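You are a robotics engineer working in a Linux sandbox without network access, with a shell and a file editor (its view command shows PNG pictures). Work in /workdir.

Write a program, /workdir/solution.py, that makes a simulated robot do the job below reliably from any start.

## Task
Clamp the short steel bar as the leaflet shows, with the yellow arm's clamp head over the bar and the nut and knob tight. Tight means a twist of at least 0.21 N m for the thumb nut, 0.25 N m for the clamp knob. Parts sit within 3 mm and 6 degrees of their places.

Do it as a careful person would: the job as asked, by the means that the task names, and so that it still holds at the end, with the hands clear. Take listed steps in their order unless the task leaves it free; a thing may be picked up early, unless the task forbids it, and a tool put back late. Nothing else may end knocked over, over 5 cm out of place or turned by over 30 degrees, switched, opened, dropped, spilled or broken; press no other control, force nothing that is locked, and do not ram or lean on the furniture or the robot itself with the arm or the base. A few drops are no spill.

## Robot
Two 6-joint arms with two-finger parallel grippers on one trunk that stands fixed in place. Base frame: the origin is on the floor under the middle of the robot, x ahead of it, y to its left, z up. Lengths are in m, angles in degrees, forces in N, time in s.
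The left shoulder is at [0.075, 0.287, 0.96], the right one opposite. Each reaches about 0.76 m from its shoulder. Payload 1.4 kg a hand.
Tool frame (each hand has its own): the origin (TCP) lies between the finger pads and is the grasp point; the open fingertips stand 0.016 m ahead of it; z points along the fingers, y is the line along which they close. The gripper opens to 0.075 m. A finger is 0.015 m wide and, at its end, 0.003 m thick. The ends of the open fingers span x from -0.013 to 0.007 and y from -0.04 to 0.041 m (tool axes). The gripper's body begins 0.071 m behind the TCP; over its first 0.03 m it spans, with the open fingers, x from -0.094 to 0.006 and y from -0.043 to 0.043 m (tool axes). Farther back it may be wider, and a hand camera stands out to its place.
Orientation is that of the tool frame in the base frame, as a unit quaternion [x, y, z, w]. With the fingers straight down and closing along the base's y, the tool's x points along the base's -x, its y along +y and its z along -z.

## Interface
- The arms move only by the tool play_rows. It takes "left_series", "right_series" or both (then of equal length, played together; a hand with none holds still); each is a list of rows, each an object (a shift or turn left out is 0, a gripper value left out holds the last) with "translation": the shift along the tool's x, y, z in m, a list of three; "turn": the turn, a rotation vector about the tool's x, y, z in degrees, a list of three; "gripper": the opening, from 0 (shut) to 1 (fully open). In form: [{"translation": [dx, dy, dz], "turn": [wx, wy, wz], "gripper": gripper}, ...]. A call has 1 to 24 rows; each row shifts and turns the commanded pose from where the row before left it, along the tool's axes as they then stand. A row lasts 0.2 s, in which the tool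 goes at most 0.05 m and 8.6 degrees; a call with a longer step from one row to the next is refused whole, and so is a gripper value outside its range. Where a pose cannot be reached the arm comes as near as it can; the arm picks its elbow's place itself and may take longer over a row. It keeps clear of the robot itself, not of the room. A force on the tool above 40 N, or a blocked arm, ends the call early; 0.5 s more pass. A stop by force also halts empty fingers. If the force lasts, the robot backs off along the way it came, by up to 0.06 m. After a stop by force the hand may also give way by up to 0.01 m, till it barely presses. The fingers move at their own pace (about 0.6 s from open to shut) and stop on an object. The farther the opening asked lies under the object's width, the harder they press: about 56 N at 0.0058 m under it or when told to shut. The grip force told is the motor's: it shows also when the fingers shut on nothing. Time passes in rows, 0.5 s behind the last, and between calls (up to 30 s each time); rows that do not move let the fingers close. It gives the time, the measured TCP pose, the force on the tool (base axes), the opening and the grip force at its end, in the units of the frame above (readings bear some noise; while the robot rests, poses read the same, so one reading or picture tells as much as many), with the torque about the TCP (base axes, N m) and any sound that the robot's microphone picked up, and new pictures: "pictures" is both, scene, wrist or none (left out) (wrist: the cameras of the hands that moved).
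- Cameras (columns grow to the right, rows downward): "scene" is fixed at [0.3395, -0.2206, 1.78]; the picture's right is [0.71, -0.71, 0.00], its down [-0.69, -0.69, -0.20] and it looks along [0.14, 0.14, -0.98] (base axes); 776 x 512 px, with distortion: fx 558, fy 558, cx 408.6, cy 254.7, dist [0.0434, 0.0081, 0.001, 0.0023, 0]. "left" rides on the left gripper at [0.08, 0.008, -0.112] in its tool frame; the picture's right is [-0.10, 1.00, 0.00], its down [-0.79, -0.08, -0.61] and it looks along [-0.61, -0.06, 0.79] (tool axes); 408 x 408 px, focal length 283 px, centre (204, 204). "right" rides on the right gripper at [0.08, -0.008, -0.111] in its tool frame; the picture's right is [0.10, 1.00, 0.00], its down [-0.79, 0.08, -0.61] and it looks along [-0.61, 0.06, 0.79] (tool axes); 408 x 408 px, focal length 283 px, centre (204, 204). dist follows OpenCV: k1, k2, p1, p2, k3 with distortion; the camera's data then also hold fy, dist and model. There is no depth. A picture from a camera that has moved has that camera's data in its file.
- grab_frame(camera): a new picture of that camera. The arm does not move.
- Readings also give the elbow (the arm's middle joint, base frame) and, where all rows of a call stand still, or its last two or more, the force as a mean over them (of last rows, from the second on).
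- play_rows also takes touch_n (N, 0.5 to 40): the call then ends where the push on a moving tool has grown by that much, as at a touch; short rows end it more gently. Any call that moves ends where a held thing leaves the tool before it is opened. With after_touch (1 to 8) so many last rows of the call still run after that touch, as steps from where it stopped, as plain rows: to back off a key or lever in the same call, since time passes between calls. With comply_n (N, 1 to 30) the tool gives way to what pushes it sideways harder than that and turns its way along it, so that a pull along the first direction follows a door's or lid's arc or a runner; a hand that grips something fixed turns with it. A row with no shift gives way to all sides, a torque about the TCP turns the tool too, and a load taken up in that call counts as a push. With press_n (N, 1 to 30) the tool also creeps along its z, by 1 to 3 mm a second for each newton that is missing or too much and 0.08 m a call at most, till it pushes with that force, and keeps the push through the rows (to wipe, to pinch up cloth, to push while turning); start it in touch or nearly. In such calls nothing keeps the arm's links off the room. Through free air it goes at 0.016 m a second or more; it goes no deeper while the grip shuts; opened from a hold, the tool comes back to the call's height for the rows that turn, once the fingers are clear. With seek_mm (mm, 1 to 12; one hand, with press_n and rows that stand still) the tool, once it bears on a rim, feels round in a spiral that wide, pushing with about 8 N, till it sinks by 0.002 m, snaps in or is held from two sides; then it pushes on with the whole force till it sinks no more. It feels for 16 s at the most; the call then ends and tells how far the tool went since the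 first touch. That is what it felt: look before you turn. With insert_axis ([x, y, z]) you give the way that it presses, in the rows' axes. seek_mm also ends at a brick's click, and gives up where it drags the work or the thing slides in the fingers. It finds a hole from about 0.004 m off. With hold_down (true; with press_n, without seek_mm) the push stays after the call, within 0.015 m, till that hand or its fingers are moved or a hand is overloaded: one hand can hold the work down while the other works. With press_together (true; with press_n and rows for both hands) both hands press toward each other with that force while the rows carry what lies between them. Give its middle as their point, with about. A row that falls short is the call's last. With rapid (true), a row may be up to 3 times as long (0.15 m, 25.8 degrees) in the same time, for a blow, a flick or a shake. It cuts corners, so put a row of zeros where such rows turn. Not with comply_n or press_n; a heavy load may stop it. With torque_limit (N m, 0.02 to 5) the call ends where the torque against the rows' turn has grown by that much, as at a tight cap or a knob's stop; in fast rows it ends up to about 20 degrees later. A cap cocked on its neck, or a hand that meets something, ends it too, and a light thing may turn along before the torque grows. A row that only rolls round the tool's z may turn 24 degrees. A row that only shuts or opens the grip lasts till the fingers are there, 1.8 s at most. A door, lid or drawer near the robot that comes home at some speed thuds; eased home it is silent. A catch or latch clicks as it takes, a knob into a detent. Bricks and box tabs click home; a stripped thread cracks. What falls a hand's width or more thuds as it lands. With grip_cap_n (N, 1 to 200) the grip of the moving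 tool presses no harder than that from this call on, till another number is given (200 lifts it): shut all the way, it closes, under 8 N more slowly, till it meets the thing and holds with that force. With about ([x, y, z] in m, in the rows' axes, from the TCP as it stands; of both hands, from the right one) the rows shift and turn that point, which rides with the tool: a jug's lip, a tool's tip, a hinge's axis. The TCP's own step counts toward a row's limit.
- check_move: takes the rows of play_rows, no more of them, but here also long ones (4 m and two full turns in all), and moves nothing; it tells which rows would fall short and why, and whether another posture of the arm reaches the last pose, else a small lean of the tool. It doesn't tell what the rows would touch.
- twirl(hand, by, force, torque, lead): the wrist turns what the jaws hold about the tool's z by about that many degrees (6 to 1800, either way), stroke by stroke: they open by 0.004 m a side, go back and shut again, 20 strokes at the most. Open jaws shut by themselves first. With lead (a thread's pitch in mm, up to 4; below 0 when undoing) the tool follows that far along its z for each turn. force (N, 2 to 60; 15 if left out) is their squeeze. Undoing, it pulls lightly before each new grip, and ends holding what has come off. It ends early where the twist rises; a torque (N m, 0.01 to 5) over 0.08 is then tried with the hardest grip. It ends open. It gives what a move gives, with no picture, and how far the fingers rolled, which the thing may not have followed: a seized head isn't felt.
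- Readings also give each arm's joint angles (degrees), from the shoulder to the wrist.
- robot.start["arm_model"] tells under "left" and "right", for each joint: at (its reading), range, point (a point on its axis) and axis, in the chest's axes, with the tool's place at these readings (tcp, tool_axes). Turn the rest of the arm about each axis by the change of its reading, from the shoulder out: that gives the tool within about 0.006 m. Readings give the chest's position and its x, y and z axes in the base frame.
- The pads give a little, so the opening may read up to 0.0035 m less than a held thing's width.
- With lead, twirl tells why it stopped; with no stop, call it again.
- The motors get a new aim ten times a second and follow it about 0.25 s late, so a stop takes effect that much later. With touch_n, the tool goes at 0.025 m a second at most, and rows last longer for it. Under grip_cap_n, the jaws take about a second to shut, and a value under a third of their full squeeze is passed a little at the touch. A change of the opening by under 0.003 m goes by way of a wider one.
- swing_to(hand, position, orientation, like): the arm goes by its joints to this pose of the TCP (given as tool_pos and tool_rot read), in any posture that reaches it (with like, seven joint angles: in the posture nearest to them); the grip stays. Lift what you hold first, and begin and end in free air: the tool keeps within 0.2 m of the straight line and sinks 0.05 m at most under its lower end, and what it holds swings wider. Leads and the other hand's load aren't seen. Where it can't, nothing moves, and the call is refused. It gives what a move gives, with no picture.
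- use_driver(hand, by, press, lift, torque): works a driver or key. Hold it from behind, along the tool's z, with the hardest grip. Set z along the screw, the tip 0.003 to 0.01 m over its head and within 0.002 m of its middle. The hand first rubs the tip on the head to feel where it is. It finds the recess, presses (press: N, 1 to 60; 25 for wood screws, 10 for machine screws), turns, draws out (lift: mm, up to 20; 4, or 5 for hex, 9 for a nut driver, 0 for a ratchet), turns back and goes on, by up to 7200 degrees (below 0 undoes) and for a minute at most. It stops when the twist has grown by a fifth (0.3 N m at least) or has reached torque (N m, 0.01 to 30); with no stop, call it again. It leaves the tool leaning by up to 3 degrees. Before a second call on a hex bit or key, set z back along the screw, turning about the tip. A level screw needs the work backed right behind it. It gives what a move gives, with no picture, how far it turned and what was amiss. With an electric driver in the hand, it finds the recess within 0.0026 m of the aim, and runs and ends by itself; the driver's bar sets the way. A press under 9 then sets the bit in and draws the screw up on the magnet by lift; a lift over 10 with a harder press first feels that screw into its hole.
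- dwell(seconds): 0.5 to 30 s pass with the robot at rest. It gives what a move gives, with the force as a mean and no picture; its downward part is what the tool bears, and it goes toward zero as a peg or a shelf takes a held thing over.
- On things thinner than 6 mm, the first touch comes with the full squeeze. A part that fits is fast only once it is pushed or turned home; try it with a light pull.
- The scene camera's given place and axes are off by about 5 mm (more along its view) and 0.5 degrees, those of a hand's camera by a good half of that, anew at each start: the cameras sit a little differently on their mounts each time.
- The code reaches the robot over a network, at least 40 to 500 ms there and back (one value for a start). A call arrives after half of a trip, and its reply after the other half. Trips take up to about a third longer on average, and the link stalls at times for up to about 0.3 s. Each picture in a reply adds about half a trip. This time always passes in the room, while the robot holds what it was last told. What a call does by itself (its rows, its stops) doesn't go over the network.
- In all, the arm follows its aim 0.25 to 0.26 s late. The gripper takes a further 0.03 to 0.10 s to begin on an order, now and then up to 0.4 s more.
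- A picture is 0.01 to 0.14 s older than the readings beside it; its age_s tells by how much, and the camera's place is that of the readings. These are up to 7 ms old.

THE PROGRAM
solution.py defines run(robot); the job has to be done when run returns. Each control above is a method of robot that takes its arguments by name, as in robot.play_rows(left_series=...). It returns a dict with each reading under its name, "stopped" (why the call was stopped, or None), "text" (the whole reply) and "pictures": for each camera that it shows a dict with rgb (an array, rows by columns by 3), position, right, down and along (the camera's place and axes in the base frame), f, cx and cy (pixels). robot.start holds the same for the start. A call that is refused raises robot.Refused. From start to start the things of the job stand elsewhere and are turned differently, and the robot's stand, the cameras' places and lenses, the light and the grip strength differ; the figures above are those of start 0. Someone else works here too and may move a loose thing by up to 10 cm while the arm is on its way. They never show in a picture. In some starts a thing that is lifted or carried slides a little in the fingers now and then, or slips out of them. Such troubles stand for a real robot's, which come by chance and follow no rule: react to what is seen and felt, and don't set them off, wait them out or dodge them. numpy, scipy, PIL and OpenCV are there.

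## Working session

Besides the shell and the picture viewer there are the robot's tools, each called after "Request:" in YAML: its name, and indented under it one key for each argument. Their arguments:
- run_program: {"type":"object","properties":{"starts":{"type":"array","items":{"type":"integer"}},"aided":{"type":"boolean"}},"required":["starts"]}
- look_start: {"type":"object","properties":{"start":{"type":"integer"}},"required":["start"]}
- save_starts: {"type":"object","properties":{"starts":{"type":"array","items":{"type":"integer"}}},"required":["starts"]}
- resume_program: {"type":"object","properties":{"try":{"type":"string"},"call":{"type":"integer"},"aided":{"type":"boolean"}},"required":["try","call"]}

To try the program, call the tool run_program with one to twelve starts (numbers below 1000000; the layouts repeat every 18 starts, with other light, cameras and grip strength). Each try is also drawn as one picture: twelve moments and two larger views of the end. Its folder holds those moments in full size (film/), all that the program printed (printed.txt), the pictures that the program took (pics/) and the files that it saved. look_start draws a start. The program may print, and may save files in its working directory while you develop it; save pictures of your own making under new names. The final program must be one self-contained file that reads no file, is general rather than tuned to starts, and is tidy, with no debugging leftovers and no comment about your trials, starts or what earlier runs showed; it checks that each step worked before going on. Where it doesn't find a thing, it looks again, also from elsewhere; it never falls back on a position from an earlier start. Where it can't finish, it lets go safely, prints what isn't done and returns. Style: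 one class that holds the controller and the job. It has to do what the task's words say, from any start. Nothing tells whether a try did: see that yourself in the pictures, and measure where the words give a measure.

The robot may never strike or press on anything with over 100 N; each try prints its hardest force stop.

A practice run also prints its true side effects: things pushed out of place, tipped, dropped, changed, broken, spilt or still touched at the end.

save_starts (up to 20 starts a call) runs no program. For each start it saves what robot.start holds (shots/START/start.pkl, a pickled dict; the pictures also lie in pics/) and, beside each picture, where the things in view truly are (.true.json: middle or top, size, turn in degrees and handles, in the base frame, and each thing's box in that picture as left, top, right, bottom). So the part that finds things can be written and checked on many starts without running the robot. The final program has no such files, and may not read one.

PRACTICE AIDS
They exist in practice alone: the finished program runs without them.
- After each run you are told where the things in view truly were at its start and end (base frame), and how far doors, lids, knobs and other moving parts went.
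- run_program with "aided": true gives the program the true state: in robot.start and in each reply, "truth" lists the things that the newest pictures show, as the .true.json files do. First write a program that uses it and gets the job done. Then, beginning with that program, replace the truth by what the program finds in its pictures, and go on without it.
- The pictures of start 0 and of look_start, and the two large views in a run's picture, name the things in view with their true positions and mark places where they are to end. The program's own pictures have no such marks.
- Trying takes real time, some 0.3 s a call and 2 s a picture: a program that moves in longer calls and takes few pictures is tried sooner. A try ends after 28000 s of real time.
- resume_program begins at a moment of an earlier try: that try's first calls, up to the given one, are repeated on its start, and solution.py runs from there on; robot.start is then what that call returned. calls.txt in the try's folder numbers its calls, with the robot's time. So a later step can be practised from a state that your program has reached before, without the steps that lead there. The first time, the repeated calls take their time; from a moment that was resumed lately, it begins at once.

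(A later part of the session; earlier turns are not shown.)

Request:
run_program:
  starts: [2,4,8,3]
  aided: true

```text
start 2: the program ran to its end; ended at 156 s after 69 calls; force stops 0; side effects: none; picture: runs/033_start2/film.png
truly, at the start (base frame, m): vee block middle [0.274, 0.261, 0.755], turned -25.0 degrees; vee block middle [0.2, 0.096, 0.755], turned -58.0 degrees; end stop middle [0.402, 0.253, 0.753], turned 70.0 degrees; short steel bar middle [0.326, 0.148, 0.76], turned -45.0 degrees; index pin middle [0.601, -0.141, 0.767], turned -45.0 degrees; small ram middle [0.643, -0.184, 0.776], turned -45.0 degrees; thumb nut middle [0.754, -0.201, 0.748], turned 24.0 degrees; clamp knob middle [0.531, -0.196, 0.754], turned 157.0 degrees; small clamp arm middle [0.447, 0.108, 0.832], slid to 0.0 (shut 0.0, open 0.164)
truly, at the end (base frame, m): vee block middle [0.518, -0.005, 0.767], turned 135.0 degrees; end stop middle [0.402, 0.253, 0.753], turned 70.0 degrees; short steel bar middle [0.326, 0.148, 0.76], turned -45.0 degrees; index pin middle [0.601, -0.141, 0.767], turned -45.0 degrees; small ram middle [0.643, -0.184, 0.776], turned -45.0 degrees; thumb nut middle [0.754, -0.201, 0.748], turned 24.0 degrees; clamp knob middle [0.531, -0.196, 0.754], turned 157.0 degrees; small clamp arm middle [0.447, 0.108, 0.832], slid to 0.0 (shut 0.0, open 0.164)
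truly, parts that move: small clamp arm slides from 0 (shut) to 164 (open) mm: 0 at the start, 0 to 0 on the way, 0 at the end
Stopped: no hand can take the vee block to its place. Not done: near vee block in its pocket; end stop on its stud and dowel; thumb nut tight; bar in the vees at the stop; clamp arm between its marks; index pin in; ram in the clamp head; clamp knob tight.

start 4: the program ran to its end; ended at 1468 s after 742 calls; force stops 0; side effects: none; picture: runs/033_start4/film.png
truly, at the start (base frame, m): vee block middle [0.22, 0.052, 0.755], turned 3.0 degrees; vee block middle [0.263, 0.191, 0.755], turned 178.0 degrees; end stop middle [0.274, 0.31, 0.753], turned 168.0 degrees; short steel bar middle [0.326, 0.148, 0.76], turned -45.0 degrees; index pin middle [0.601, -0.141, 0.767], turned -45.0 degrees; small ram middle [0.644, -0.184, 0.776], turned -45.0 degrees; thumb nut middle [0.619, -0.263, 0.748], turned -63.0 degrees; clamp knob middle [0.666, -0.033, 0.754], turned -73.0 degrees; small clamp arm middle [0.447, 0.108, 0.832], slid to 0.0 (shut 0.0, open 0.164); leaflet middle [0.531, 0.299, 0.873], turned -48.0 degrees
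truly, at the end (base frame, m): vee block middle [0.518, -0.005, 0.767], turned -45.0 degrees; vee block middle [0.464, -0.058, 0.767], turned 135.0 degrees; end stop middle [0.426, -0.097, 0.765], turned 136.0 degrees; short steel bar middle [0.491, -0.032, 0.782], turned -45.0 degrees; index pin middle [0.573, 0.049, 0.851], turned 16.0 degrees; thumb nut middle [0.414, -0.109, 0.785], turned -28.0 degrees; clamp knob middle [0.492, -0.032, 0.86], turned 93.0 degrees; leaflet middle [0.531, 0.299, 0.873], turned -48.0 degrees; flat parts box right back ear middle [0.007, 0.585, 0.741], turned to 0.0 degrees (shut 90.0, open 0.0); flat parts box right lid wing middle [0.057, 0.648, 0.741], turned to 0.0 degrees (shut 90.0, open 0.0)
truly, parts that move: small clamp arm slides from 0 (shut) to 164 (open) mm: 0 at the start, 0 to 131.1 on the way, 131 at the end; flat parts box right back ear turns from 90 (shut) to 0 (open) degrees: 0 at the start, 0 to 0 on the way, 0 at the end; flat parts box right lid wing turns from 90 (shut) to 0 (open) degrees: 0 at the start, 0 to 0 on the way, 0 at the end
The bar is clamped.

start 8: the program ran to its end; ended at 1284 s after 669 calls; force stops 0; side effects: none; picture: runs/033_start8/film.png
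truly, at the start (base frame, m): vee block middle [0.265, 0.106, 0.755], turned -46.0 degrees; vee block middle [0.487, 0.31, 0.755], turned 127.0 degrees; end stop middle [0.277, 0.332, 0.753], turned 66.0 degrees; short steel bar middle [0.361, 0.183, 0.76], turned -45.0 degrees; index pin middle [0.636, -0.106, 0.767], turned -45.0 degrees; small ram middle [0.679, -0.148, 0.776], turned -45.0 degrees; thumb nut middle [0.498, -0.202, 0.748], turned 131.0 degrees; clamp knob middle [0.636, -0.253, 0.754], turned -14.0 degrees; small clamp arm middle [0.483, 0.143, 0.832], slid to 0.0 (shut 0.0, open 0.164)
truly, at the end (base frame, m): vee block middle [0.554, 0.031, 0.767], turned -45.0 degrees; vee block middle [0.5, -0.023, 0.767], turned 135.0 degrees; end stop middle [0.46, -0.063, 0.765], turned -45.0 degrees; short steel bar middle [0.525, 0.003, 0.782], turned -45.0 degrees; index pin middle [0.609, 0.084, 0.851], turned -30.0 degrees; thumb nut middle [0.449, -0.074, 0.785], turned 161.0 degrees; clamp knob middle [0.528, 0.002, 0.86], turned -167.0 degrees; shaft collar middle [0.156, 0.559, 0.748], turned -45.0 degrees; flat parts box right back ear middle [0.043, 0.62, 0.741], turned to 0.0 degrees (shut 90.0, open 0.0); flat parts box right side middle [-0.015, 0.562, 0.741], turned to 0.0 degrees (shut 90.0, open 0.0); flat parts box right lid wing middle [0.093, 0.684, 0.741], turned to 0.0 degrees (shut 90.0, open 0.0)
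truly, parts that move: small clamp arm slides from 0 (shut) to 164 (open) mm: 0 at the start, 0 to 132.1 on the way, 132 at the end; flat parts box right side turns from 90 (shut) to 0 (open) degrees: 0 at the start, 0 to 0 on the way, 0 at the end; flat parts box right lid wing turns from 90 (shut) to 0 (open) degrees: 0 at the start, 0 to 0 on the way, 0 at the end; flat parts box right front ear turns from 90 (shut) to 0 (open) degrees: -0 at the start, -0 to -0 on the way, -0 at the end; flat parts box right back ear turns from 90 (shut) to 0 (open) degrees: 0 at the start, 0 to 0 on the way, 0 at the end
The bar is clamped.

start 3: the program ran to its end; ended at 438 s after 224 calls; force stops 0; side effects: none; picture: runs/033_start3/film.png
truly, at the start (base frame, m): vee block middle [0.254, 0.35, 0.755], turned -152.0 degrees; vee block middle [0.291, 0.25, 0.755], turned -9.0 degrees; end stop middle [0.376, 0.451, 0.753], turned 29.0 degrees; short steel bar middle [0.361, 0.325, 0.76], turned -45.0 degrees; index pin middle [0.636, 0.035, 0.767], turned -45.0 degrees; small ram middle [0.679, -0.007, 0.776], turned -45.0 degrees; thumb nut middle [0.58, -0.027, 0.748], turned -169.0 degrees; clamp knob middle [0.682, 0.098, 0.754], turned -167.0 degrees; small clamp arm middle [0.483, 0.285, 0.832], slid to 0.0 (shut 0.0, open 0.164); leaflet middle [0.595, 0.488, 0.873], turned -53.0 degrees; steel pinion middle [0.099, 0.629, 0.748], turned -45.0 degrees; brass flange middle [0.028, 0.573, 0.749], turned -45.0 degrees
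truly, at the end (base frame, m): vee block middle [0.554, 0.172, 0.767], turned -45.0 degrees; vee block middle [0.5, 0.118, 0.767], turned -45.0 degrees; end stop middle [0.46, 0.079, 0.765], turned 135.0 degrees; short steel bar middle [0.361, 0.325, 0.76], turned -45.0 degrees; index pin middle [0.636, 0.035, 0.767], turned -45.0 degrees; small ram middle [0.679, -0.007, 0.776], turned -45.0 degrees; thumb nut middle [0.45, 0.067, 0.785], turned -131.0 degrees; clamp knob middle [0.682, 0.098, 0.754], turned -167.0 degrees; small clamp arm middle [0.483, 0.285, 0.832], slid to 0.0 (shut 0.0, open 0.164); leaflet middle [0.595, 0.488, 0.873], turned -53.0 degrees; shaft collar middle [0.156, 0.7, 0.748], turned -45.0 degrees
truly, parts that move: small clamp arm slides from 0 (shut) to 164 (open) mm: 0 at the start, 0 to 0 on the way, 0 at the end; flat parts box right front ear turns from 90 (shut) to 0 (open) degrees: -0 at the start, -0 to -0 on the way, -0 at the end; flat parts box right side turns from 90 (shut) to 0 (open) degrees: 0 at the start, 0 to 0 on the way, 0 at the end
Stopped: no hand can take the thumb nut to its place. Not done: thumb nut tight; bar in the vees at the stop; clamp arm between its marks; index pin in; ram in the clamp head; clamp knob tight.
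```

```bash
cd /workdir && D=runs/033_start2 W=170 ./o "CHECKPOINT far" 60; D=runs/033_start3 W=170 ./o "CHECKPOINT end_stop" 30;  grep -n -A22 "rake(" runs/033_start4/out.txt | cut -c1-170
```

```text
runs/033_start2
=== CHECKPOINT far_vee_block_in_its_pocket call 48 clock 107.8 cpu 34
>install vee block <0.0 -38.0 12.0 y0 t0> fn 0 @48
 >search [vee block] None @48
 >plan vee block <0.0 -38.0 12.0 y0 t0> 0 22 @48
 <plan move(right lean40 w45 cost3.8 to<0.0 -38.0 12.0 y180 t0> direct) 0.2s
 >pick vee block move(right lean40 w45 cost3.8 to<0.0 -38.0 12.0 y180 t0> direct) @48
    travel @49 left <-463.5 148.8 283.7 y-112 t8> True
  travel @50 right <-359.7 47.2 68.2 y-70 t40> True
   sight_fixture False @50 0.0s
    = vee block <-361.8 53.0 0.0 y20 t0> sh0.48 cov0.74 sc0.00 true [-360.5   53.9   15. ] y20 t0 err [-1.3 -0.9  0.2]
  settle True @51 [ 1.4 -2.   2.1]
  sight_fixture False @52 0.0s
    = vee block <-362.6 51.7 0.0 y20 t0> sh0.50 cov0.70 sc0.00 true [-360.5   53.9   15. ] y20 t0 err [-2.1 -2.2  0.2]
  settle True @56 [-0.1 -0.2  0.4]
  sight_fixture False @57 0.0s
    = vee block <-362.0 51.7 0.0 y20 t0> sh0.47 cov0.73 sc0.00 true [-360.5   53.9   15. ] y20 t0 err [-1.5 -2.1  0.2]
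  settle True @57 [-0.3 -1.2 -0.2]
  #58 play_rows {'grip_cap_n': 200} <-360.7 45.8 23.5 y-70 t40> F [-1.3 -5.2  1.7] w44.9  
   load <-361.3 46.7 39.3 y-160 t1> inhand [ 0.1 -0.   0.   0.2 -0.1  0.6] w44.9 true [-359.1   49.6   52. ] y20 t1 err [-2.3 -2.6  2.5]
 <pick True 3.7s
 >insert right <0.0 -38.0 12.0 y180 t0> mouths=[4.5] @59
   #61 play_rows  <3.4 -41.4 66.5 y-89 t42> F [-0.5  0.5  1.1] w0.0 stopped in row 7 (right hand): the held thing left the tool; the commanded pose is now the measured on
    #62 swing_to  <3.8 -40.6 66.8 y-89 t42> F [ 3.   1.3 -0.7] w0.0  
   #63 play_rows {'grip_cap_n': 200} <3.8 -40.8 66.5 y-89 t42> F [0.4 0.7 0. ] w74.9  
   fix fit(0.56 236) tool moved [-0.6 -0.9 -0.5]
 >search [vee block] [  4.  -33.5   0. ] @64
  >look_at [  4.  -33.5   0. ] 340 skip=0 @64
   travel @65 right <-28.0 -124.7 191.0 y-104 t20> True
     fix fit(0.67 438) tool moved [-0.   0.   0.5]
     = vee block <-0.4 6.5 41.9 y2 t0> sh0.69 cov0.95 sc2.33 true [-0.6  6.5 27. ] y2 t180 err [ 0.2  0.1 -0.3]
  <look_at right 1.6s
 >plan vee block <0.0 -38.0 12.0 y0 t0> 0 22 @65
 >plan vee block <0.0 -38.0 12.0 y0 t0> 0 15 @65
 >rake vee block @65
  >rake_plan vee block @65
Traceback (most recent call last):
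  File "/workdir/harness.py", line 102, in go
    try: f()
         ~^^
  File "<string>", line 988, in <lambda>
  File "<string>", line 921, in fit_in
  File "/workdir/harness.py", line 136, in g
    try: r=f(s,*a,**k)
           ~^^^^^^^^^^
  File "<string>", line 910, in install
  File "/workdir/harness.py", line 136, in g
    try: r=f(s,*a,**k)
           ~^^^^^^^^^^
  File "<string>", line 640, in rake
  File "/workdir/harness.py", line 136, in g
    try: r=f(s,*a,**k)
           ~^^^^^^^^^^
  File "<string>", line 635, in rake_plan
dev.Trouble: no hand can take the vee block to its place

>stand_clear @65
 #67 play_rows {'grip_cap_n': 200} <-25.2 -125.9 190.8 y-104 t20> F [1.2 1.8 0.6] w74.9  
  fix fit(0.66 360) tool moved [ 0.7 -0.1  0.2]
  travel @69 right <101.4 -416.7 286.7 y-159 t8> True
=== CHECKPOINT end call 69 clock 155.4 cpu 42
runs/033_start3
=== CHECKPOINT end_stop_on_its_stud_and_dowel call 99 clock 195.8 cpu 40
>screw_on thumb nut <0.0 -110.0 45.4 y0 t0> 38.30 @99
 >install thumb nut <0.0 -110.0 45.4 y0 t0> fn sweep=80 @99
  >search [thumb nut] None @99
  >plan thumb nut <0.0 -110.0 45.4 y0 t0> 80 22 @99
  <plan move(right lean30 w27 cost3.1 to<0.0 -110.0 45.4 y-140 t0> direct) 0.9s
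  >pick thumb nut move(right lean30 w27 cost3.1 to<0.0 -110.0 45.4 y-140 t0> direct) @99
     travel @100 left <-363.0 -1.8 285.7 y-108 t9> True
   travel @101 right <158.1 -89.1 66.2 y-110 t30> True
     fix fit(0.58 81) tool moved [ 2.  -0.1  0.7]
     = thumb nut <159.8 -84.3 0.0 y0 t0> sh0.50 cov0.92 sc0.00 true [159.2 -84.    8. ] y-124 t0 err [ 0.6 -0.3 -0.5]
   settle True @102 [ 1.  -1.5  0.1]
    fix fit(0.50 53) tool moved [ 1.3  0.7 -0.2]
     = thumb nut <159.6 -83.5 0.0 y0 t0> sh0.44 cov0.89 sc0.00 true [159.2 -84.    8. ] y-124 t0 err [ 0.4  0.5 -0.5]
   settle True @109 [ 0.9 -0.  -0.3]
    fix fit(0.47 43) tool moved [ 0.3 -0.3 -0.4]
     = thumb nut <159.9 -83.1 0.0 y0 t0> sh0.41 cov0.91 sc0.00 true [159.2 -84.    8. ] y-124 t0 err [ 0.7  0.9 -0.5]
   settle True @110 [ 0.7 -0.5 -0.6]
   #111 play_rows {'grip_cap_n': 200} <158.7 -88.6 20.4 y-110 t30> F [0.5 0.7 0.7] w26.1  
    #113 play_rows {'grip_cap_n': 200} <159.5 -86.8 65.8 y-110 t30> F [-2.4 -1.5 -0.8] w75.0  
    fix fit(0.53 63) tool moved [-0.4  0.3  0.2]
    = thumb nut <199.4 -109.3 0.0 y-0 t0> sh0.41 cov0.85 sc2.19 true [ 200.2 -106.7    7. ] y-96 t180 err [-0.8 -2.6  0.5]
  >search [thumb nut] [161.  -82.1   0. ] @114
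  >plan thumb nut <0.0 -110.0 45.4 y0 t0> 80 22 @114
  <plan move(right lean30 w27 cost3.3 to<0.0 -110.0 45.4 y-140 t0> direct) 0.9s
  >pick thumb nut move(right lean30 w27 cost3.3 to<0.0 -110.0 45.4 y-140 t0> direct) @114
   travel @115 right <195.3 -112.7 66.2 y-140 t30> True
    sight_fixture False @115 0.0s
     = thumb nut <199.1 -111.4 0.0 y-0 t0> sh0.42 cov0.87 sc0.00 true [ 200.2 -106.7    7. ] y-96 t180 err [-1.1 -4.8  0.5]
   settle True @116 [ 1.4 -1.1 -1.6]
600:   <rake_plan rake(right cost3.6 way[ 11.3 -64.    0. ] <123.4 121.9 41.1 y-115 t54>) 3.6s
601-   travel @462 right <123.4 121.9 86.1 y-115 t54> True
602-     fix fit(0.55 56) tool moved [-0.1  0.4  1. ]
603-     = clamp knob <124.3 124.9 0.0 y-0 t0> sh0.40 cov0.99 sc0.00 true [124.6 123.2  14. ] y-28 t0 err [-0.3  1.8 -0.3]
604-   settle True @465 [2.3 0.4 1.8]
605-    fix fit(0.42 68) tool moved [-0.3 -0.  -0.1]
606-     = clamp knob <124.4 124.7 0.0 y-0 t0> sh0.45 cov0.85 sc0.00 true [124.6 123.2  14. ] y-28 t0 err [-0.2  1.6 -0.3]
607-   settle False @475 [1.1 2.4 2.5]
608-    fix fit(0.45 71) tool moved [0.6 0.2 0.5]
609-     = clamp knob <124.3 124.4 0.0 y-0 t0> sh0.46 cov0.94 sc0.00 true [124.6 123.2  14. ] y-28 t0 err [-0.3  1.2 -0.3]
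610-   settle False @480 [0.1 2.  2.3]
611-  <rake None 6.9s
612-  >search [clamp knob] [135.6  60.4   0. ] @483
613-   >look_at [135.6  60.4   0. ] 340 skip=0 @483
614-    travel @484 right <78.1 -53.9 171.5 y-113 t30> True
615-      fix fit(0.65 273) tool moved [ 0.4 -0.   0.3]
616-      = clamp knob <124.7 124.4 -0.0 y-0 t0> sh0.54 cov0.98 sc2.45 true [124.6 123.2  14. ] y-28 t0 err [ 0.1  1.2 -0.4]
617-   <look_at right 1.2s
618-  >plan clamp knob <0.1 0.0 113.6 y0 t0> 80 22 @484
619-  >plan clamp knob <0.1 0.0 113.6 y0 t0> 80 15 @484
620-  >rake clamp knob @484
621-   >rake_plan clamp knob @484
622:   <rake_plan rake(right cost4.9 way[ 11.3 -64.    0. ] <122.9 123.1 42.3 y-146 t48>) 3.5s
623-   travel @485 right <122.9 123.1 87.3 y-146 t48> True
624-     fix fit(0.65 63) tool moved [-0.5 -0.3 -0.5]
625-     = clamp knob <124.5 124.5 -0.0 y-0 t0> sh0.53 cov0.98 sc0.00 true [124.6 123.2  14. ] y-28 t0 err [-0.1  1.3 -0.4]
626-   settle True @486 [-0.6 -1.7 -1.1]
627-    fix fit(0.65 50) tool moved [0.1 0.2 0.8]
628-     = clamp knob <124.6 124.6 -0.0 y0 t0> sh0.50 cov0.97 sc0.00 true [124.6 123.2  14. ] y-28 t0 err [ 0.   1.5 -0.4]
629-   settle True @493 [ 0.3 -0.2  1.2]
630-    fix fit(0.59 53) tool moved [-0.1 -0.1  0. ]
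631-     = clamp knob <124.6 124.5 -0.0 y-0 t0> sh0.48 cov1.00 sc0.00 true [124.6 123.2  14. ] y-28 t0 err [ 0.1  1.3 -0.4]
632-   settle False @498 [2.3 1.7 2. ]
633-  <rake None 6.3s
634-  >search [clamp knob] [135.9  60.5  -0. ] @501
635-   >look_at [135.9  60.5  -0. ] 340 skip=0 @501
636-    travel @502 right <78.4 -53.8 171.5 y-113 t30> True
637-      fix fit(0.65 270) tool moved [0.1 0.1 0.4]
638-      = clamp knob <124.7 124.2 0.0 y-0 t0> sh0.57 cov0.98 sc2.48 true [123.9 122.4  14. ] y-28 t0 err [ 0.8  1.8 -0.3]
639-   <look_at right 1.2s
640-  >plan clamp knob <0.1 0.0 113.6 y0 t0> 80 22 @502
641-  >plan clamp knob <0.1 0.0 113.6 y0 t0> 80 15 @502
642-  >rake clamp knob @502
643-   >rake_plan clamp knob @502
644:   <rake_plan rake(right cost5.2 way[ 11.3 -64.    0. ] <122.9 124.1 43.4 y180 t42>) 3.8s
645-   travel @503 right <122.9 124.1 88.4 y180 t42> True
646-     fix fit(0.56 62) tool moved [-0.9 -1.7 -1. ]
647-     = clamp knob <124.5 123.5 0.0 y0 t0> sh0.56 cov0.96 sc0.00 true [123.9 122.4  14. ] y-28 t0 err [ 0.6  1.1 -0.3]
648-   settle True @504 [ 0.1 -0.7 -1.8]
649-    fix fit(0.54 62) tool moved [-0.   0.   0.3]
650-     = clamp knob <124.3 123.7 0.0 y0 t0> sh0.58 cov0.95 sc0.00 true [123.9 122.4  14. ] y-28 t0 err [ 0.5  1.2 -0.3]
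651-   settle True @511 [ 0.7 -0.4  1.4]
652-    fix fit(0.54 64) tool moved [ 0.1 -0.7 -0.7]
653-     = clamp knob <124.9 125.8 0.0 y0 t0> sh0.58 cov0.91 sc0.00 true [123.9 125.3  14. ] y-28 t0 err [ 1.   0.5 -0.3]
654-   settle True @516 [ 1.  -0.5 -1.2]
655-  <rake None 6.4s
656-  >search [clamp knob] [136.2  61.8   0. ] @519
657-   >look_at [136.2  61.8   0. ] 340 skip=0 @519
658-    travel @520 right <78.7 -52.5 171.5 y-113 t30> True
659-      fix fit(0.66 272) tool moved [0.  0.2 0.5]
660-      = clamp knob <131.6 78.3 0.0 y-0 t0> sh0.63 cov0.94 sc2.56 true [130.9  77.2  14. ] y-30 t0 err [ 0.6  1.1 -0.3]
661-   <look_at right 1.5s
662-  >plan clamp knob <0.1 0.0 113.6 y0 t0> 80 22 @520
663-  <plan move(right lean40 w40 cost3.8 to<0.1 0.0 113.6 y-150 t0> direct) 0.5s
664-  >pick clamp knob move(right lean40 w40 cost3.8 to<0.1 0.0 113.6 y-150 t0> direct) @520
665-   travel @521 right <131.6 72.0 74.2 y-90 t40> True
666-     fix fit(0.48 110) tool moved [0.3 0.2 0.3]
```

```bash
cd /workdir && for d in 4 8; do grep -E "cinch|stroke |gauge.*true" runs/033_start$d/out.txt | cut -c1-130 | sed 's/^ *//'; done
```

```text
gauge @224 [   0.  -110.    45.4] -> [   0.  -110.    45.3]  true [   0.1 -108.8   53. ] y-36 t0 err [-0.1 -1.2 -0.2]
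gauge @232 [   0.  -110.    45.3] -> [   0. -110.   45.]  true [   0.1 -108.8   52. ] y166 t0 err [-0.1 -1.2  0.5]
gauge @240 [   0. -110.   45.] -> [   0.  -110.    44.3]  true [   0.1 -108.8   52. ] y4 t0 err [-0.1 -1.2 -0.1]
gauge @248 [   0.  -110.    44.3] -> [   0.  -110.    43.8]  true [   0.1 -108.8   51. ] y-155 t0 err [-0.1 -1.2  0.3]
gauge @256 [   0.  -110.    43.8] -> [   0.  -110.    43.3]  true [   0.1 -108.8   50. ] y49 t0 err [-0.1 -1.2  0.8]
gauge @264 [   0.  -110.    43.3] -> [   0.  -110.    42.7]  true [   0.1 -108.8   50. ] y-110 t0 err [-0.1 -1.2  0.3]
gauge @272 [   0.  -110.    42.7] -> [   0.  -110.    42.1]  true [   0.1 -108.8   49. ] y93 t0 err [-0.1 -1.2  0.7]
gauge @280 [   0.  -110.    42.1] -> [   0.  -110.    41.6]  true [   0.1 -108.8   49. ] y-66 t0 err [-0.1 -1.2  0.1]
gauge @288 [   0.  -110.    41.6] -> [   0. -110.   41.]  true [   0.1 -108.8   48. ] y138 t0 err [-0.1 -1.2  0.6]
gauge @296 [   0. -110.   41.] -> [   0.  -110.    40.4]  true [   0.1 -108.8   48. ] y-21 t0 err [-0.1 -1.2 -0.1]
gauge @304 [   0.  -110.    40.4] -> [   0. -110.   40.]  true [   0.1 -108.8   47. ] y-176 t0 err [-0.1 -1.2  0.5]
gauge @312 [   0. -110.   40.] -> [   0.  -110.    39.3]  true [   0.1 -108.8   47. ] y24 t0 err [-0.1 -1.2 -0.1]
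gauge @320 [   0.  -110.    39.3] -> [   0.  -110.    38.8]  true [   0.1 -108.8   46. ] y-131 t0 err [-0.1 -1.2  0.3]
gauge @328 [   0.  -110.    38.8] -> [   0.  -110.    38.2]  true [   0.1 -108.8   46. ] y69 t0 err [-0.1 -1.2 -0.3]
gauge @341 [   0.  -110.    38.2] -> [   0.  -110.    38.5]  true [   0.1 -108.8   45. ] y29 t0 err [-0.1 -1.2  1. ]
>cinch thumb nut stroke(right cost11.6 sweep30 drag0.09 <0.5 2.8 22.6 y80 t10>) 38.30 @341
stroke right drag 0.09 q [ 31.1  35.7  84.4  47.8  -2.4 -26. ]
cinch #343 M [ 0.05 -0.02  0.09] F [2.  0.8 0.9] hd -171.4
cinch #344 M [0.03 0.15 0.23] F [0.1 0.  0.8] hd -172.6
cinch #345 M [0.03 0.13 0.29] F [ 0.8 -0.1  0.1] hd -174.0
cinch #346 M [-0.11  0.08  0.26] F [ 3.4  2.7 -0.8] hd -176.1
cinch #347 M [-0.02  0.13  0.39] F [-0.2  0.1  0.2] hd -178.3
cinch #348 M [-0.07  0.09  0.43] F [1.6 1.6 0.1] hd 179.0
cinch #349 M [0.07 0.03 0.58] F [-3.  -2.5  0.6] hd 176.5
cinch #350 M [0.04 0.05 0.57] F [-0.8 -0.1 -0.7] hd 173.7
<cinch True 0.3s
gauge @582 [  0.1   0.  113.6] -> [  0.1   0.  113.7]  true [  0.8   0.8 127. ] y-78 t0 err [-0.7 -0.8  0.4]
gauge @588 [  0.1   0.  113.7] -> [  0.1   0.  113.2]  true [  0.8   0.8 126. ] y162 t0 err [-0.7 -0.8  0.9]
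gauge @594 [  0.1   0.  113.2] -> [  0.1   0.  112.8]  true [  0.8   0.8 126. ] y43 t0 err [-0.7 -0.8  0.5]
gauge @602 [  0.1   0.  112.8] -> [  0.1   0.  112.3]  true [  0.8   0.8 125. ] y-76 t0 err [-0.7 -0.8  1. ]
gauge @610 [  0.1   0.  112.3] -> [  0.1   0.  111.8]  true [  0.8   0.8 125. ] y164 t0 err [-0.7 -0.8  0.5]
gauge @618 [  0.1   0.  111.8] -> [  0.1   0.  111.3]  true [  0.8   0.8 124. ] y46 t0 err [-0.7 -0.8  0.9]
gauge @626 [  0.1   0.  111.3] -> [  0.1   0.  110.7]  true [  0.8   0.8 124. ] y-73 t0 err [-0.7 -0.8  0.4]
gauge @634 [  0.1   0.  110.7] -> [  0.1   0.  110.3]  true [  0.8   0.8 123. ] y168 t0 err [-0.7 -0.8  0.9]
gauge @640 [  0.1   0.  110.3] -> [  0.1   0.  109.7]  true [  0.8   0.8 123. ] y50 t0 err [-0.7 -0.8  0.4]
gauge @648 [  0.1   0.  109.7] -> [  0.1   0.  109.2]  true [  0.8   0.8 122. ] y-66 t0 err [-0.7 -0.8  0.9]
gauge @656 [  0.1   0.  109.2] -> [  0.1   0.  108.8]  true [  0.8   0.8 122. ] y175 t0 err [-0.7 -0.8  0.4]
gauge @664 [  0.1   0.  108.8] -> [  0.1   0.  108.1]  true [  0.8   0.8 121. ] y56 t0 err [-0.7 -0.8  0.8]
gauge @672 [  0.1   0.  108.1] -> [  0.1   0.  107.8]  true [  0.8   0.8 121. ] y-64 t0 err [-0.7 -0.8  0.4]
gauge @686 [  0.1   0.  107.8] -> [  0.1   0.  107.5]  true [  0.8   0.8 121. ] y-143 t0 err [-0.7 -0.8  0.2]
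>cinch clamp knob stroke(right cost14.4 sweep30 drag0.23 <1.4 3.9 21.0 y70 t20>) 106.30 @688
stroke right drag 0.23 q [ 32.6  45.8  51.5  61.1  -5.9 -23.4]
cinch #690 M [-0.12 -0.17  0.21] F [2.3 2.9 2.5] hd -170.5
cinch #691 M [-0.19 -0.42  0.23] F [-1.1  0.9 -1. ] hd -171.0
cinch #692 M [-0.14 -0.3   0.25] F [1.4 1.5 0.9] hd -172.3
cinch #693 M [-0.22 -0.24  0.24] F [0.1 1.4 0.1] hd -174.4
cinch #694 M [-0.21 -0.34  0.28] F [3.5 3.4 1.6] hd -177.1
cinch #695 M [-0.15 -0.3   0.31] F [2.3 2.6 0.2] hd 179.7
cinch #696 M [-0.31 -0.15  0.31] F [5.2 3.4 2.3] hd 175.9
cinch #697 M [-0.29 -0.2   0.29] F [4.4 3.8 1.7] hd 172.0
cinch #698 M [-0.22 -0.24  0.32] F [-1.5  0.1 -0.9] hd 167.5
cinch #699 M [-0.48 -0.02  0.34] F [4.4 4.8 2. ] hd 162.6
cinch #700 M [-0.38 -0.05  0.36] F [2.1 4.  0.7] hd 157.8
<cinch False 0.1s
gauge @703 [  0.1   0.  107.5] -> [  0.1   0.  107.5]  true [  1.5   0.1 120. ] y-175 t0 err [-1.4 -0.1  1.2]
>cinch clamp knob stroke(right cost14.4 sweep30 drag0.23 <1.4 3.9 21.0 y70 t20>) 106.30 @705
stroke right drag 0.23 q [ 32.4  46.6  50.5  61.6  -6.1 -23.8]
cinch #707 M [-0.04 -0.12  0.24] F [3.3 1.9 2.1] hd -170.2
cinch #708 M [-0.11 -0.27  0.33] F [4.2 2.9 2.4] hd -170.6
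cinch #709 M [-0.12 -0.41  0.37] F [-3.4 -1.7 -0.8] hd -171.2
cinch #710 M [-0.16 -0.42  0.36] F [-2.4  0.4  0. ] hd -172.5
cinch #711 M [-0.16 -0.43  0.43] F [-0.2  0.8  0.7] hd -174.2
cinch #712 M [-0.13 -0.4   0.37] F [4.8 4.3 2.3] hd -176.5
cinch #713 M [-0.14 -0.28  0.42] F [4.  3.1 1.9] hd -179.5
cinch #714 M [-0.11 -0.21  0.42] F [-3.2 -0.6  0.2] hd 177.2
cinch #715 M [-0.16 -0.35  0.5 ] F [0.7 1.3 0.1] hd 173.7
cinch #716 M [-0.36 -0.2   0.47] F [6.2 5.2 2.6] hd 169.6
cinch #717 M [-0.42 -0.09  0.51] F [5.6 5.2 3.2] hd 165.4
cinch #718 M [-0.42 -0.13  0.48] F [3.4 4.4 1.7] hd 161.4
cinch #719 M [-0.41 -0.07  0.57] F [2.7 3.2 1. ] hd 157.6
<cinch False 0.2s
gauge @722 [  0.1   0.  107.5] -> [  0.1   0.  107.4]  true [  0.8   0.8 120. ] y153 t0 err [-0.7 -0.8  1. ]
>cinch clamp knob stroke(right cost14.4 sweep30 drag0.23 <1.4 3.9 21.0 y70 t20>) 106.30 @723
stroke right drag 0.23 q [ 32.4  45.7  51.9  60.8  -6.2 -23.7]
cinch #725 M [-0.09 -0.11  0.28] F [2.9 2.5 0.4] hd -170.2
cinch #726 M [-0.03 -0.3   0.37] F [-3.  -1.5 -1.2] hd -170.3
cinch #727 M [-0.15 -0.33  0.41] F [-3.1 -1.6  0.3] hd -170.7
cinch #728 M [-0.18 -0.37  0.53] F [-1.3 -0.4 -0.9] hd -171.4
cinch #729 M [-0.17 -0.39  0.57] F [-3.7 -1.8 -0.4] hd -172.1
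cinch #730 M [-0.17 -0.36  0.56] F [-3.3 -2.1 -1. ] hd -173.3
cinch #731 M [-0.21 -0.43  0.54] F [-4.  -0.6 -0.1] hd -174.9
cinch #732 M [-0.08 -0.33  0.67] F [1.  0.9 0.4] hd -177.2
cinch #733 M [-0.29 -0.3   0.6 ] F [4.8 4.7 1.3] hd -179.9
cinch #734 M [-0.37 -0.32  0.7 ] F [4.7 4.9 1.2] hd 177.1
cinch #735 M [-0.39 -0.23  0.67] F [5.7 5.4 1.1] hd 174.3
<cinch True 0.2s
gauge @187 [   0.  -110.    45.4] -> [   0.  -110.    44.9]  true [  -0.6 -109.5   53. ] y154 t0 err [ 0.6 -0.5 -0.5]
gauge @193 [   0.  -110.    44.9] -> [   0.  -110.    44.5]  true [  -0.6 -109.5   52. ] y-5 t0 err [ 0.6 -0.5 -0. ]
gauge @199 [   0.  -110.    44.5] -> [   0.  -110.    43.8]  true [  -0.6 -109.5   52. ] y-166 t0 err [ 0.6 -0.5 -0.7]
gauge @205 [   0.  -110.    43.8] -> [   0.  -110.    43.3]  true [  -0.6 -109.5   51. ] y36 t0 err [ 0.6 -0.5 -0.2]
gauge @212 [   0.  -110.    43.3] -> [   0.  -110.    42.6]  true [  -0.6 -109.5   50. ] y-122 t0 err [ 0.6 -0.5  0.2]
gauge @220 [   0.  -110.    42.6] -> [   0.  -110.    42.1]  true [  -0.6 -109.5   50. ] y80 t0 err [ 0.6 -0.5 -0.3]
gauge @226 [   0.  -110.    42.1] -> [   0.  -110.    41.5]  true [  -0.6 -109.5   49. ] y-76 t0 err [ 0.6 -0.5  0. ]
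gauge @233 [   0.  -110.    41.5] -> [   0. -110.   41.]  true [  -0.6 -109.5   49. ] y124 t0 err [ 0.6 -0.5 -0.5]
gauge @240 [   0. -110.   41.] -> [   0.  -110.    40.4]  true [  -0.6 -109.5   48. ] y-31 t0 err [ 0.6 -0.5 -0.1]
gauge @247 [   0.  -110.    40.4] -> [   0.  -110.    39.9]  true [  -0.6 -109.5   48. ] y170 t0 err [ 0.6 -0.5 -0.6]
gauge @255 [   0.  -110.    39.9] -> [   0.  -110.    39.3]  true [  -0.6 -109.5   47. ] y13 t0 err [ 0.6 -0.5 -0.2]
gauge @262 [   0.  -110.    39.3] -> [   0.  -110.    38.8]  true [  -0.6 -109.5   47. ] y-145 t0 err [ 0.6 -0.5 -0.7]
gauge @268 [   0.  -110.    38.8] -> [   0.  -110.    38.3]  true [  -0.6 -109.5   46. ] y58 t0 err [ 0.6 -0.5 -0.2]
gauge @274 [   0.  -110.    38.3] -> [   0.  -110.    37.7]  true [  -0.6 -109.5   46. ] y-102 t0 err [ 0.6 -0.5 -0.8]
gauge @288 [   0.  -110.    37.7] -> [   0.  -110.    38.5]  true [  -0.6 -109.5   45. ] y-142 t0 err [ 0.6 -0.5  1.1]
>cinch thumb nut stroke(right cost11.8 sweep30 drag0.09 <1.0 2.7 22.6 y70 t10>) 38.30 @288
stroke right drag 0.09 q [ 29.8  47.6  64.3  59.9  -5.6 -23.2]
cinch #290 M [-0.14 -0.11  0.26] F [-3.8 -0.5 -0.5] hd -170.2
cinch #291 M [-0.25  0.01  0.34] F [ 2.9  1.8 -0.9] hd -170.8
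cinch #292 M [-0.17 -0.08  0.33] F [-1.7  0.  -0.9] hd -171.6
cinch #293 M [-0.14  0.03  0.41] F [-1.3 -0.7 -1.5] hd -172.9
cinch #294 M [-0.18 -0.06  0.44] F [-1.  -0.6 -0.7] hd -174.8
cinch #295 M [-0.2  -0.01  0.46] F [ 0.3  0.9 -0.4] hd -176.8
cinch #296 M [-0.06  0.05  0.55] F [-0.3  1.   0.2] hd -179.0
cinch #297 M [-0.12  0.04  0.6 ] F [-2.   0.  -0.3] hd 178.7
<cinch True 0.4s
gauge @480 [  0.3   0.  113.6] -> [  0.3   0.  113.4]  true [  0.8   0.8 127. ] y23 t0 err [-0.5 -0.8  0. ]
gauge @488 [  0.3   0.  113.4] -> [  0.3   0.  113.2]  true [  0.8   0.8 126. ] y-68 t0 err [-0.5 -0.8  0.8]
gauge @496 [  0.3   0.  113.2] -> [  0.3   0.  112.8]  true [  0.8   0.8 126. ] y-158 t0 err [-0.5 -0.8  0.5]
gauge @504 [  0.3   0.  112.8] -> [  0.3   0.  112.6]  true [  1.5   0.1 126. ] y113 t0 err [-1.2 -0.1  0.3]
gauge @511 [  0.3   0.  112.6] -> [  0.3   0.  112. ]  true [  1.5   0.1 125. ] y23 t0 err [-1.2 -0.1  0.7]
gauge @519 [  0.3   0.  112. ] -> [  0.3   0.  111.8]  true [  1.5   0.1 125. ] y-67 t0 err [-1.2 -0.1  0.5]
gauge @526 [  0.3   0.  111.8] -> [  0.3   0.  111.3]  true [  1.5   0.1 125. ] y-158 t0 err [-1.2 -0.1 -0.1]
gauge @533 [  0.3   0.  111.3] -> [  0.3   0.  111.1]  true [  1.5   0.1 124. ] y112 t0 err [-1.2 -0.1  0.7]
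gauge @539 [  0.3   0.  111.1] -> [  0.3   0.  110.6]  true [  1.5   0.1 124. ] y22 t0 err [-1.2 -0.1  0.3]
gauge @547 [  0.3   0.  110.6] -> [  0.3   0.  110.3]  true [  1.5   0.1 123. ] y-68 t0 err [-1.2 -0.1  0.9]
gauge @554 [  0.3   0.  110.3] -> [  0.3   0.  109.7]  true [  1.5   0.1 123. ] y-159 t0 err [-1.2 -0.1  0.3]
gauge @560 [  0.3   0.  109.7] -> [  0.3   0.  109.5]  true [  1.5   0.1 123. ] y111 t0 err [-1.2 -0.1  0.2]
gauge @568 [  0.3   0.  109.5] -> [  0.3   0.  108.9]  true [  1.5   0.1 122. ] y21 t0 err [-1.2 -0.1  0.5]
gauge @575 [  0.3   0.  108.9] -> [  0.3   0.  108.7]  true [  1.5   0.1 122. ] y-69 t0 err [-1.2 -0.1  0.3]
gauge @583 [  0.3   0.  108.7] -> [  0.3   0.  108.2]  true [  1.5   0.1 122. ] y-160 t0 err [-1.2 -0.1 -0.1]
gauge @590 [  0.3   0.  108.2] -> [  0.3   0.  107.9]  true [  1.5   0.1 121. ] y109 t0 err [-1.2 -0.1  0.5]
gauge @597 [  0.3   0.  107.9] -> [  0.3   0.  107.4]  true [  1.5   0.1 121. ] y19 t0 err [-1.2 -0.1  0. ]
gauge @612 [  0.3   0.  107.4] -> [  0.3   0.  107.6]  true [  1.5   0.1 121. ] y-49 t0 err [-1.2 -0.1  0.2]
>cinch clamp knob stroke(right cost17.9 sweep30 drag0.41 <1.8 5.0 20.2 y70 t30>) 106.30 @614
stroke right drag 0.41 q [ 29.7  51.8  44.2  56.9 -13.8 -20.6]
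cinch #616 M [-0.14 -0.05  0.2 ] F [3.7 1.9 1.8] hd -170.1
cinch #617 M [-0.06 -0.41  0.21] F [1.8 1.1 0.2] hd -170.7
cinch #618 M [ 0.01 -0.56  0.24] F [-2.   0.2  0. ] hd -171.5
cinch #619 M [-0.06 -0.58  0.25] F [ 0.4  0.1 -0.1] hd -173.0
cinch #620 M [-0.17 -0.19  0.27] F [7.3 4.6 1.5] hd -175.5
cinch #621 M [-0.24 -0.25  0.25] F [5.4 4.  2.1] hd -178.2
cinch #622 M [-0.02 -0.54  0.28] F [-2.3 -1.  -0.3] hd 178.5
cinch #623 M [-0.31 -0.1   0.29] F [4.7 4.4 1.9] hd 174.5
cinch #624 M [-0.33 -0.22  0.3 ] F [4.7 3.8 1.4] hd 170.1
cinch #625 M [-0.29 -0.31  0.31] F [0.3 1.9 0.5] hd 165.4
cinch #626 M [-0.36 -0.17  0.33] F [ 0.   0.7 -0.8] hd 160.8
cinch #627 M [-0.53  0.09  0.39] F [2.4 3.2 0.2] hd 156.3
<cinch False 0.2s
gauge @630 [  0.3   0.  107.6] -> [  0.3   0.  107.4]  true [  1.5   0.1 120. ] y-82 t0 err [-1.2 -0.1  1.1]
>cinch clamp knob stroke(right cost17.9 sweep30 drag0.41 <1.8 5.0 20.2 y70 t30>) 106.30 @632
stroke right drag 0.41 q [ 29.7  51.9  43.9  57.1 -13.9 -20.6]
cinch #634 M [-0.12 -0.21  0.24] F [0.5 1.  0.2] hd -170.1
cinch #635 M [ 0.01 -0.46  0.25] F [-5.9 -2.  -1.1] hd -170.5
cinch #636 M [-0.02 -0.42  0.33] F [-1.9 -0.1 -1.2] hd -170.9
cinch #637 M [-0.04 -0.46  0.31] F [0.2 0.6 1.2] hd -172.0
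cinch #638 M [-0.01 -0.43  0.34] F [ 1.2  0.5 -0.1] hd -173.5
cinch #639 M [-0.25 -0.29  0.3 ] F [5.9 4.2 2.7] hd -175.8
cinch #640 M [-0.3  -0.23  0.35] F [5.6 4.6 2.5] hd -178.7
cinch #641 M [-0.19 -0.43  0.38] F [4.2 2.9 1.6] hd 178.2
cinch #642 M [-0.22 -0.43  0.44] F [4.3 4.6 2.6] hd 174.7
cinch #643 M [-0.21 -0.47  0.49] F [0.4 2.  1.3] hd 170.7
cinch #644 M [-0.16 -0.36  0.48] F [1.8 2.1 0.6] hd 166.7
cinch #645 M [-0.49 -0.07  0.49] F [3.5 3.9 1.5] hd 162.8
cinch #646 M [-0.45 -0.13  0.51] F [1.1 2.4 0.5] hd 159.3
<cinch False 0.2s
gauge @649 [  0.3   0.  107.4] -> [  0.3   0.  107.4]  true [  1.5   0.1 120. ] y-112 t0 err [-1.2 -0.1  1. ]
>cinch clamp knob stroke(right cost17.9 sweep30 drag0.41 <1.8 5.0 20.2 y70 t30>) 106.30 @650
stroke right drag 0.41 q [ 29.8  52.1  43.7  57.1 -13.8 -20.7]
cinch #652 M [-0.12 -0.01  0.28] F [3.9 2.2 2. ] hd -170.0
cinch #653 M [-0.06 -0.18  0.37] F [-1.6  0.   0.2] hd -170.2
cinch #654 M [-0.09 -0.22  0.38] F [-1.7  0.   0.2] hd -170.4
cinch #655 M [-0.09 -0.35  0.41] F [2.9 2.1 0.8] hd -171.0
cinch #656 M [-0.09 -0.33  0.45] F [0.7 0.5 0.5] hd -171.8
cinch #657 M [-0.09 -0.36  0.52] F [3.7 2.8 1.5] hd -173.2
cinch #658 M [-0.04 -0.34  0.51] F [5.  2.6 2.1] hd -175.4
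cinch #659 M [-0.21 -0.29  0.5 ] F [6.5 4.6 2. ] hd -178.0
cinch #660 M [-0.19 -0.04  0.72] F [6.  4.4 2.3] hd 179.9
cinch #661 M [-0.02 -0.02  1.28] F [ 2.3 -0.8  0.5] hd 179.5
cinch #662 M [0.06 0.16 1.29] F [2.7 0.1 0.1] hd 179.1
<cinch True 0.2s
```

```bash
cd /workdir && ./tq 033_start3 110 114; ./tq 033_start2 57 63;  D=runs/033_start3 W=150 ./o "pick thumb nut.*@114" 400 | grep -vE "fix fit|settle|sight_fix|  = |^ *load" | head -70; D=runs/033_start3 ./m 3 0.6 109 112 115
```

```text
111 play_ 0 "grip_cap_n": 200 [0.5778,-0.0234,0.7596] F [0.5,0.7,0.7] M [0.02,-0.01,0.02] 0.0261 q  
112 play_ 5  [0.5803,-0.0248,0.8017] F [-3.9,-1.9,-2.5] M [0.1,-0.05,0.0] 0.0 q  
113 play_ 0 "grip_cap_n": 200 [0.5817,-0.0251,0.8055] F [-2.4,-1.5,-0.8] M [0.05,-0.05,-0.04] 0.075 q  
58 play_ 0 "grip_cap_n": 200 [0.2684,0.258,0.7676] F [-1.3,-5.2,1.7] M [0.03,-0.05,0.02] 0.0449 q  
59 play_ 5  [0.2689,0.2535,0.8067] F [-0.1,-2.5,-5.0] M [0.07,0.01,-0.02] 0.0449 q  
60 play_ 19 .. [0.4608,-0.0658,0.9598] F [0.8,0.8,1.2] M [-0.12,0.1,-0.08] 0.0449 q  
61 play_ 6  [0.4647,-0.061,0.804] F [-0.5,0.5,1.1] M [-0.03,0.01,0.0] 0.0 q  stopped in row 7 (right hand): the held thing left the tool; the commanded pose is now the measured one
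62 swing 0 2 swing_to {"hand": "right", "position": [0.4654,-0.0618,0.8044] F [3.0,1.3,-0.7] M [-0.06,0.05,-0.06] 0.0 q  
63 play_ 0 "grip_cap_n": 200 [0.465,-0.0615,0.8041] F [0.4,0.7,0.0] M [-0.02,-0.02,-0.01] 0.0749 q  
runs/033_start3
  >pick thumb nut move(right lean30 w27 cost3.3 to<0.0 -110.0 45.4 y-140 t0> direct) @114
   travel @115 right <195.3 -112.7 66.2 y-140 t30> True
   #125 play_rows {'grip_cap_n': 200} <194.9 -115.0 21.5 y-140 t30> F [-4.1 -3.5 -0.1] w26.5  
  <pick True 2.8s
  >start_thread right <0.0 -110.0 45.4 y-140 t0> @126
   travel @127 right <3.2 -114.1 96.6 y-50 t30> True
   >poise right <0.0 -110.0 49.4 y-140 t0> @127
   scrub True 3 steps @146 depth 0.5 [-0.5 -6.3  0.4]
   >poise right <1.0 -111.0 49.4 y-140 t0> @149
   scrub True 3 steps @153 depth 0.5 [ 0.1  0.5 -0.1]
   >poise right <-1.0 -109.0 49.4 y-140 t0> @156
   scrub True 3 steps @167 depth 0.5 [-0.4 -4.6 -0.1]
   >poise right <-0.7 -110.7 49.4 y-140 t0> @170
   scrub True 1 steps @177 depth 0.5 [-0.2 -1.8  0. ]
   >poise right <0.7 -109.3 49.4 y-140 t0> @180
   scrub True 2 steps @188 depth 0.5 [ 0.2  1.7 -0.1]
   >poise right <1.9 -112.0 49.4 y-140 t0> @191
   scrub True 3 steps @203 depth 0.5 [ 0.1 -2.1 -0.4]
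  <start_thread True 7.1s
  #208 play_rows {'grip_cap_n': 200} <-3.6 -114.7 58.3 y-130 t30> F [0.1 1.3 0.8] w44.8  
  sits False @209 fit(0.12 8) [ 0.6 -3.5  0.  -0.1  0.2  0.6] true [   0.8 -109.5   45. ] y-86 t180 err [-0.8 -0.5  7.9]
  >search [thumb nut] [   0. -110.    0.] @209
   >look_at [   0. -110.    0.] 340 skip=0 @209
    travel @210 right <-10.0 -205.6 191.5 y-92 t20> True
   <look_at right 1.2s
   >look_at [ -60 -110    0] 340 skip=0 @210
    travel @211 right <-59.4 -206.1 191.5 y-85 t20> True
   <look_at right 1.3s
   >look_at [-60   0   0] 340 skip=0 @211
      travel @212 right <201.8 -566.9 289.6 y-162 t8> True
    travel @213 left <-108.8 -38.8 204.7 y-150 t10> True
   <look_at left 1.4s
  <search None 3.9s
  >plan thumb nut <0.0 -110.0 45.4 y0 t0> 80 22 @213
  <plan move(right lean64 w27 cost8.8 to<0.0 -110.0 45.4 y-140 t0> direct) 3.0s
  >pick thumb nut move(right lean64 w27 cost8.8 to<0.0 -110.0 45.4 y-140 t0> direct) @213
     travel @214 left <-364.3 -2.2 285.8 y-108 t9> True
   travel @215 right <24.4 -113.4 78.5 y-178 t28> True
    track thumb nut False @215 0.1s
  <pick False 1.0s
  >search [thumb nut] [   7.3 -111.2    0. ] @216
   >look_at [   7.3 -111.2    0. ] 340 skip=0 @216
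    travel @217 right <-4.2 -206.7 191.5 y-92 t20> True
   <look_at right 0.9s
   >look_at [ -60 -110    0] 340 skip=0 @217
    travel @218 right <-59.5 -206.1 191.5 y-85 t20> True
   <look_at right 1.3s
   >look_at [-60   0   0] 340 skip=0 @218
      travel @219 right <200.9 -566.9 288.9 y-162 t8> True
    travel @220 left <-108.8 -38.8 204.7 y-150 t10> True
   <look_at left 1.8s
  <search None 4.0s
  >plan thumb nut <0.0 -110.0 45.4 y0 t0> 80 22 @220
  >plan thumb nut <0.0 -110.0 45.4 y0 t0> 80 15 @220
  >rake thumb nut @220
   >rake_plan thumb nut @220
Traceback (most recent call last):
  File "/workdir/harness.py", line 102, in go
    try: f()
         ~^^
  File "<string>", line 990, in <lambda>
  File "/workdir/harness.py", line 136, in g
    try: r=f(s,*a,**k)
           ~^^^^^^^^^^
  File "<string>", line 925, in screw_on
  File "/workdir/harness.py", line 136, in g
    try: r=f(s,*a,**k)
           ~^^^^^^^^^^
  File "<string>", line 910, in installls: cannot access 'runs/033_start3/dbg/0109*.jpg': No such file or directory
```

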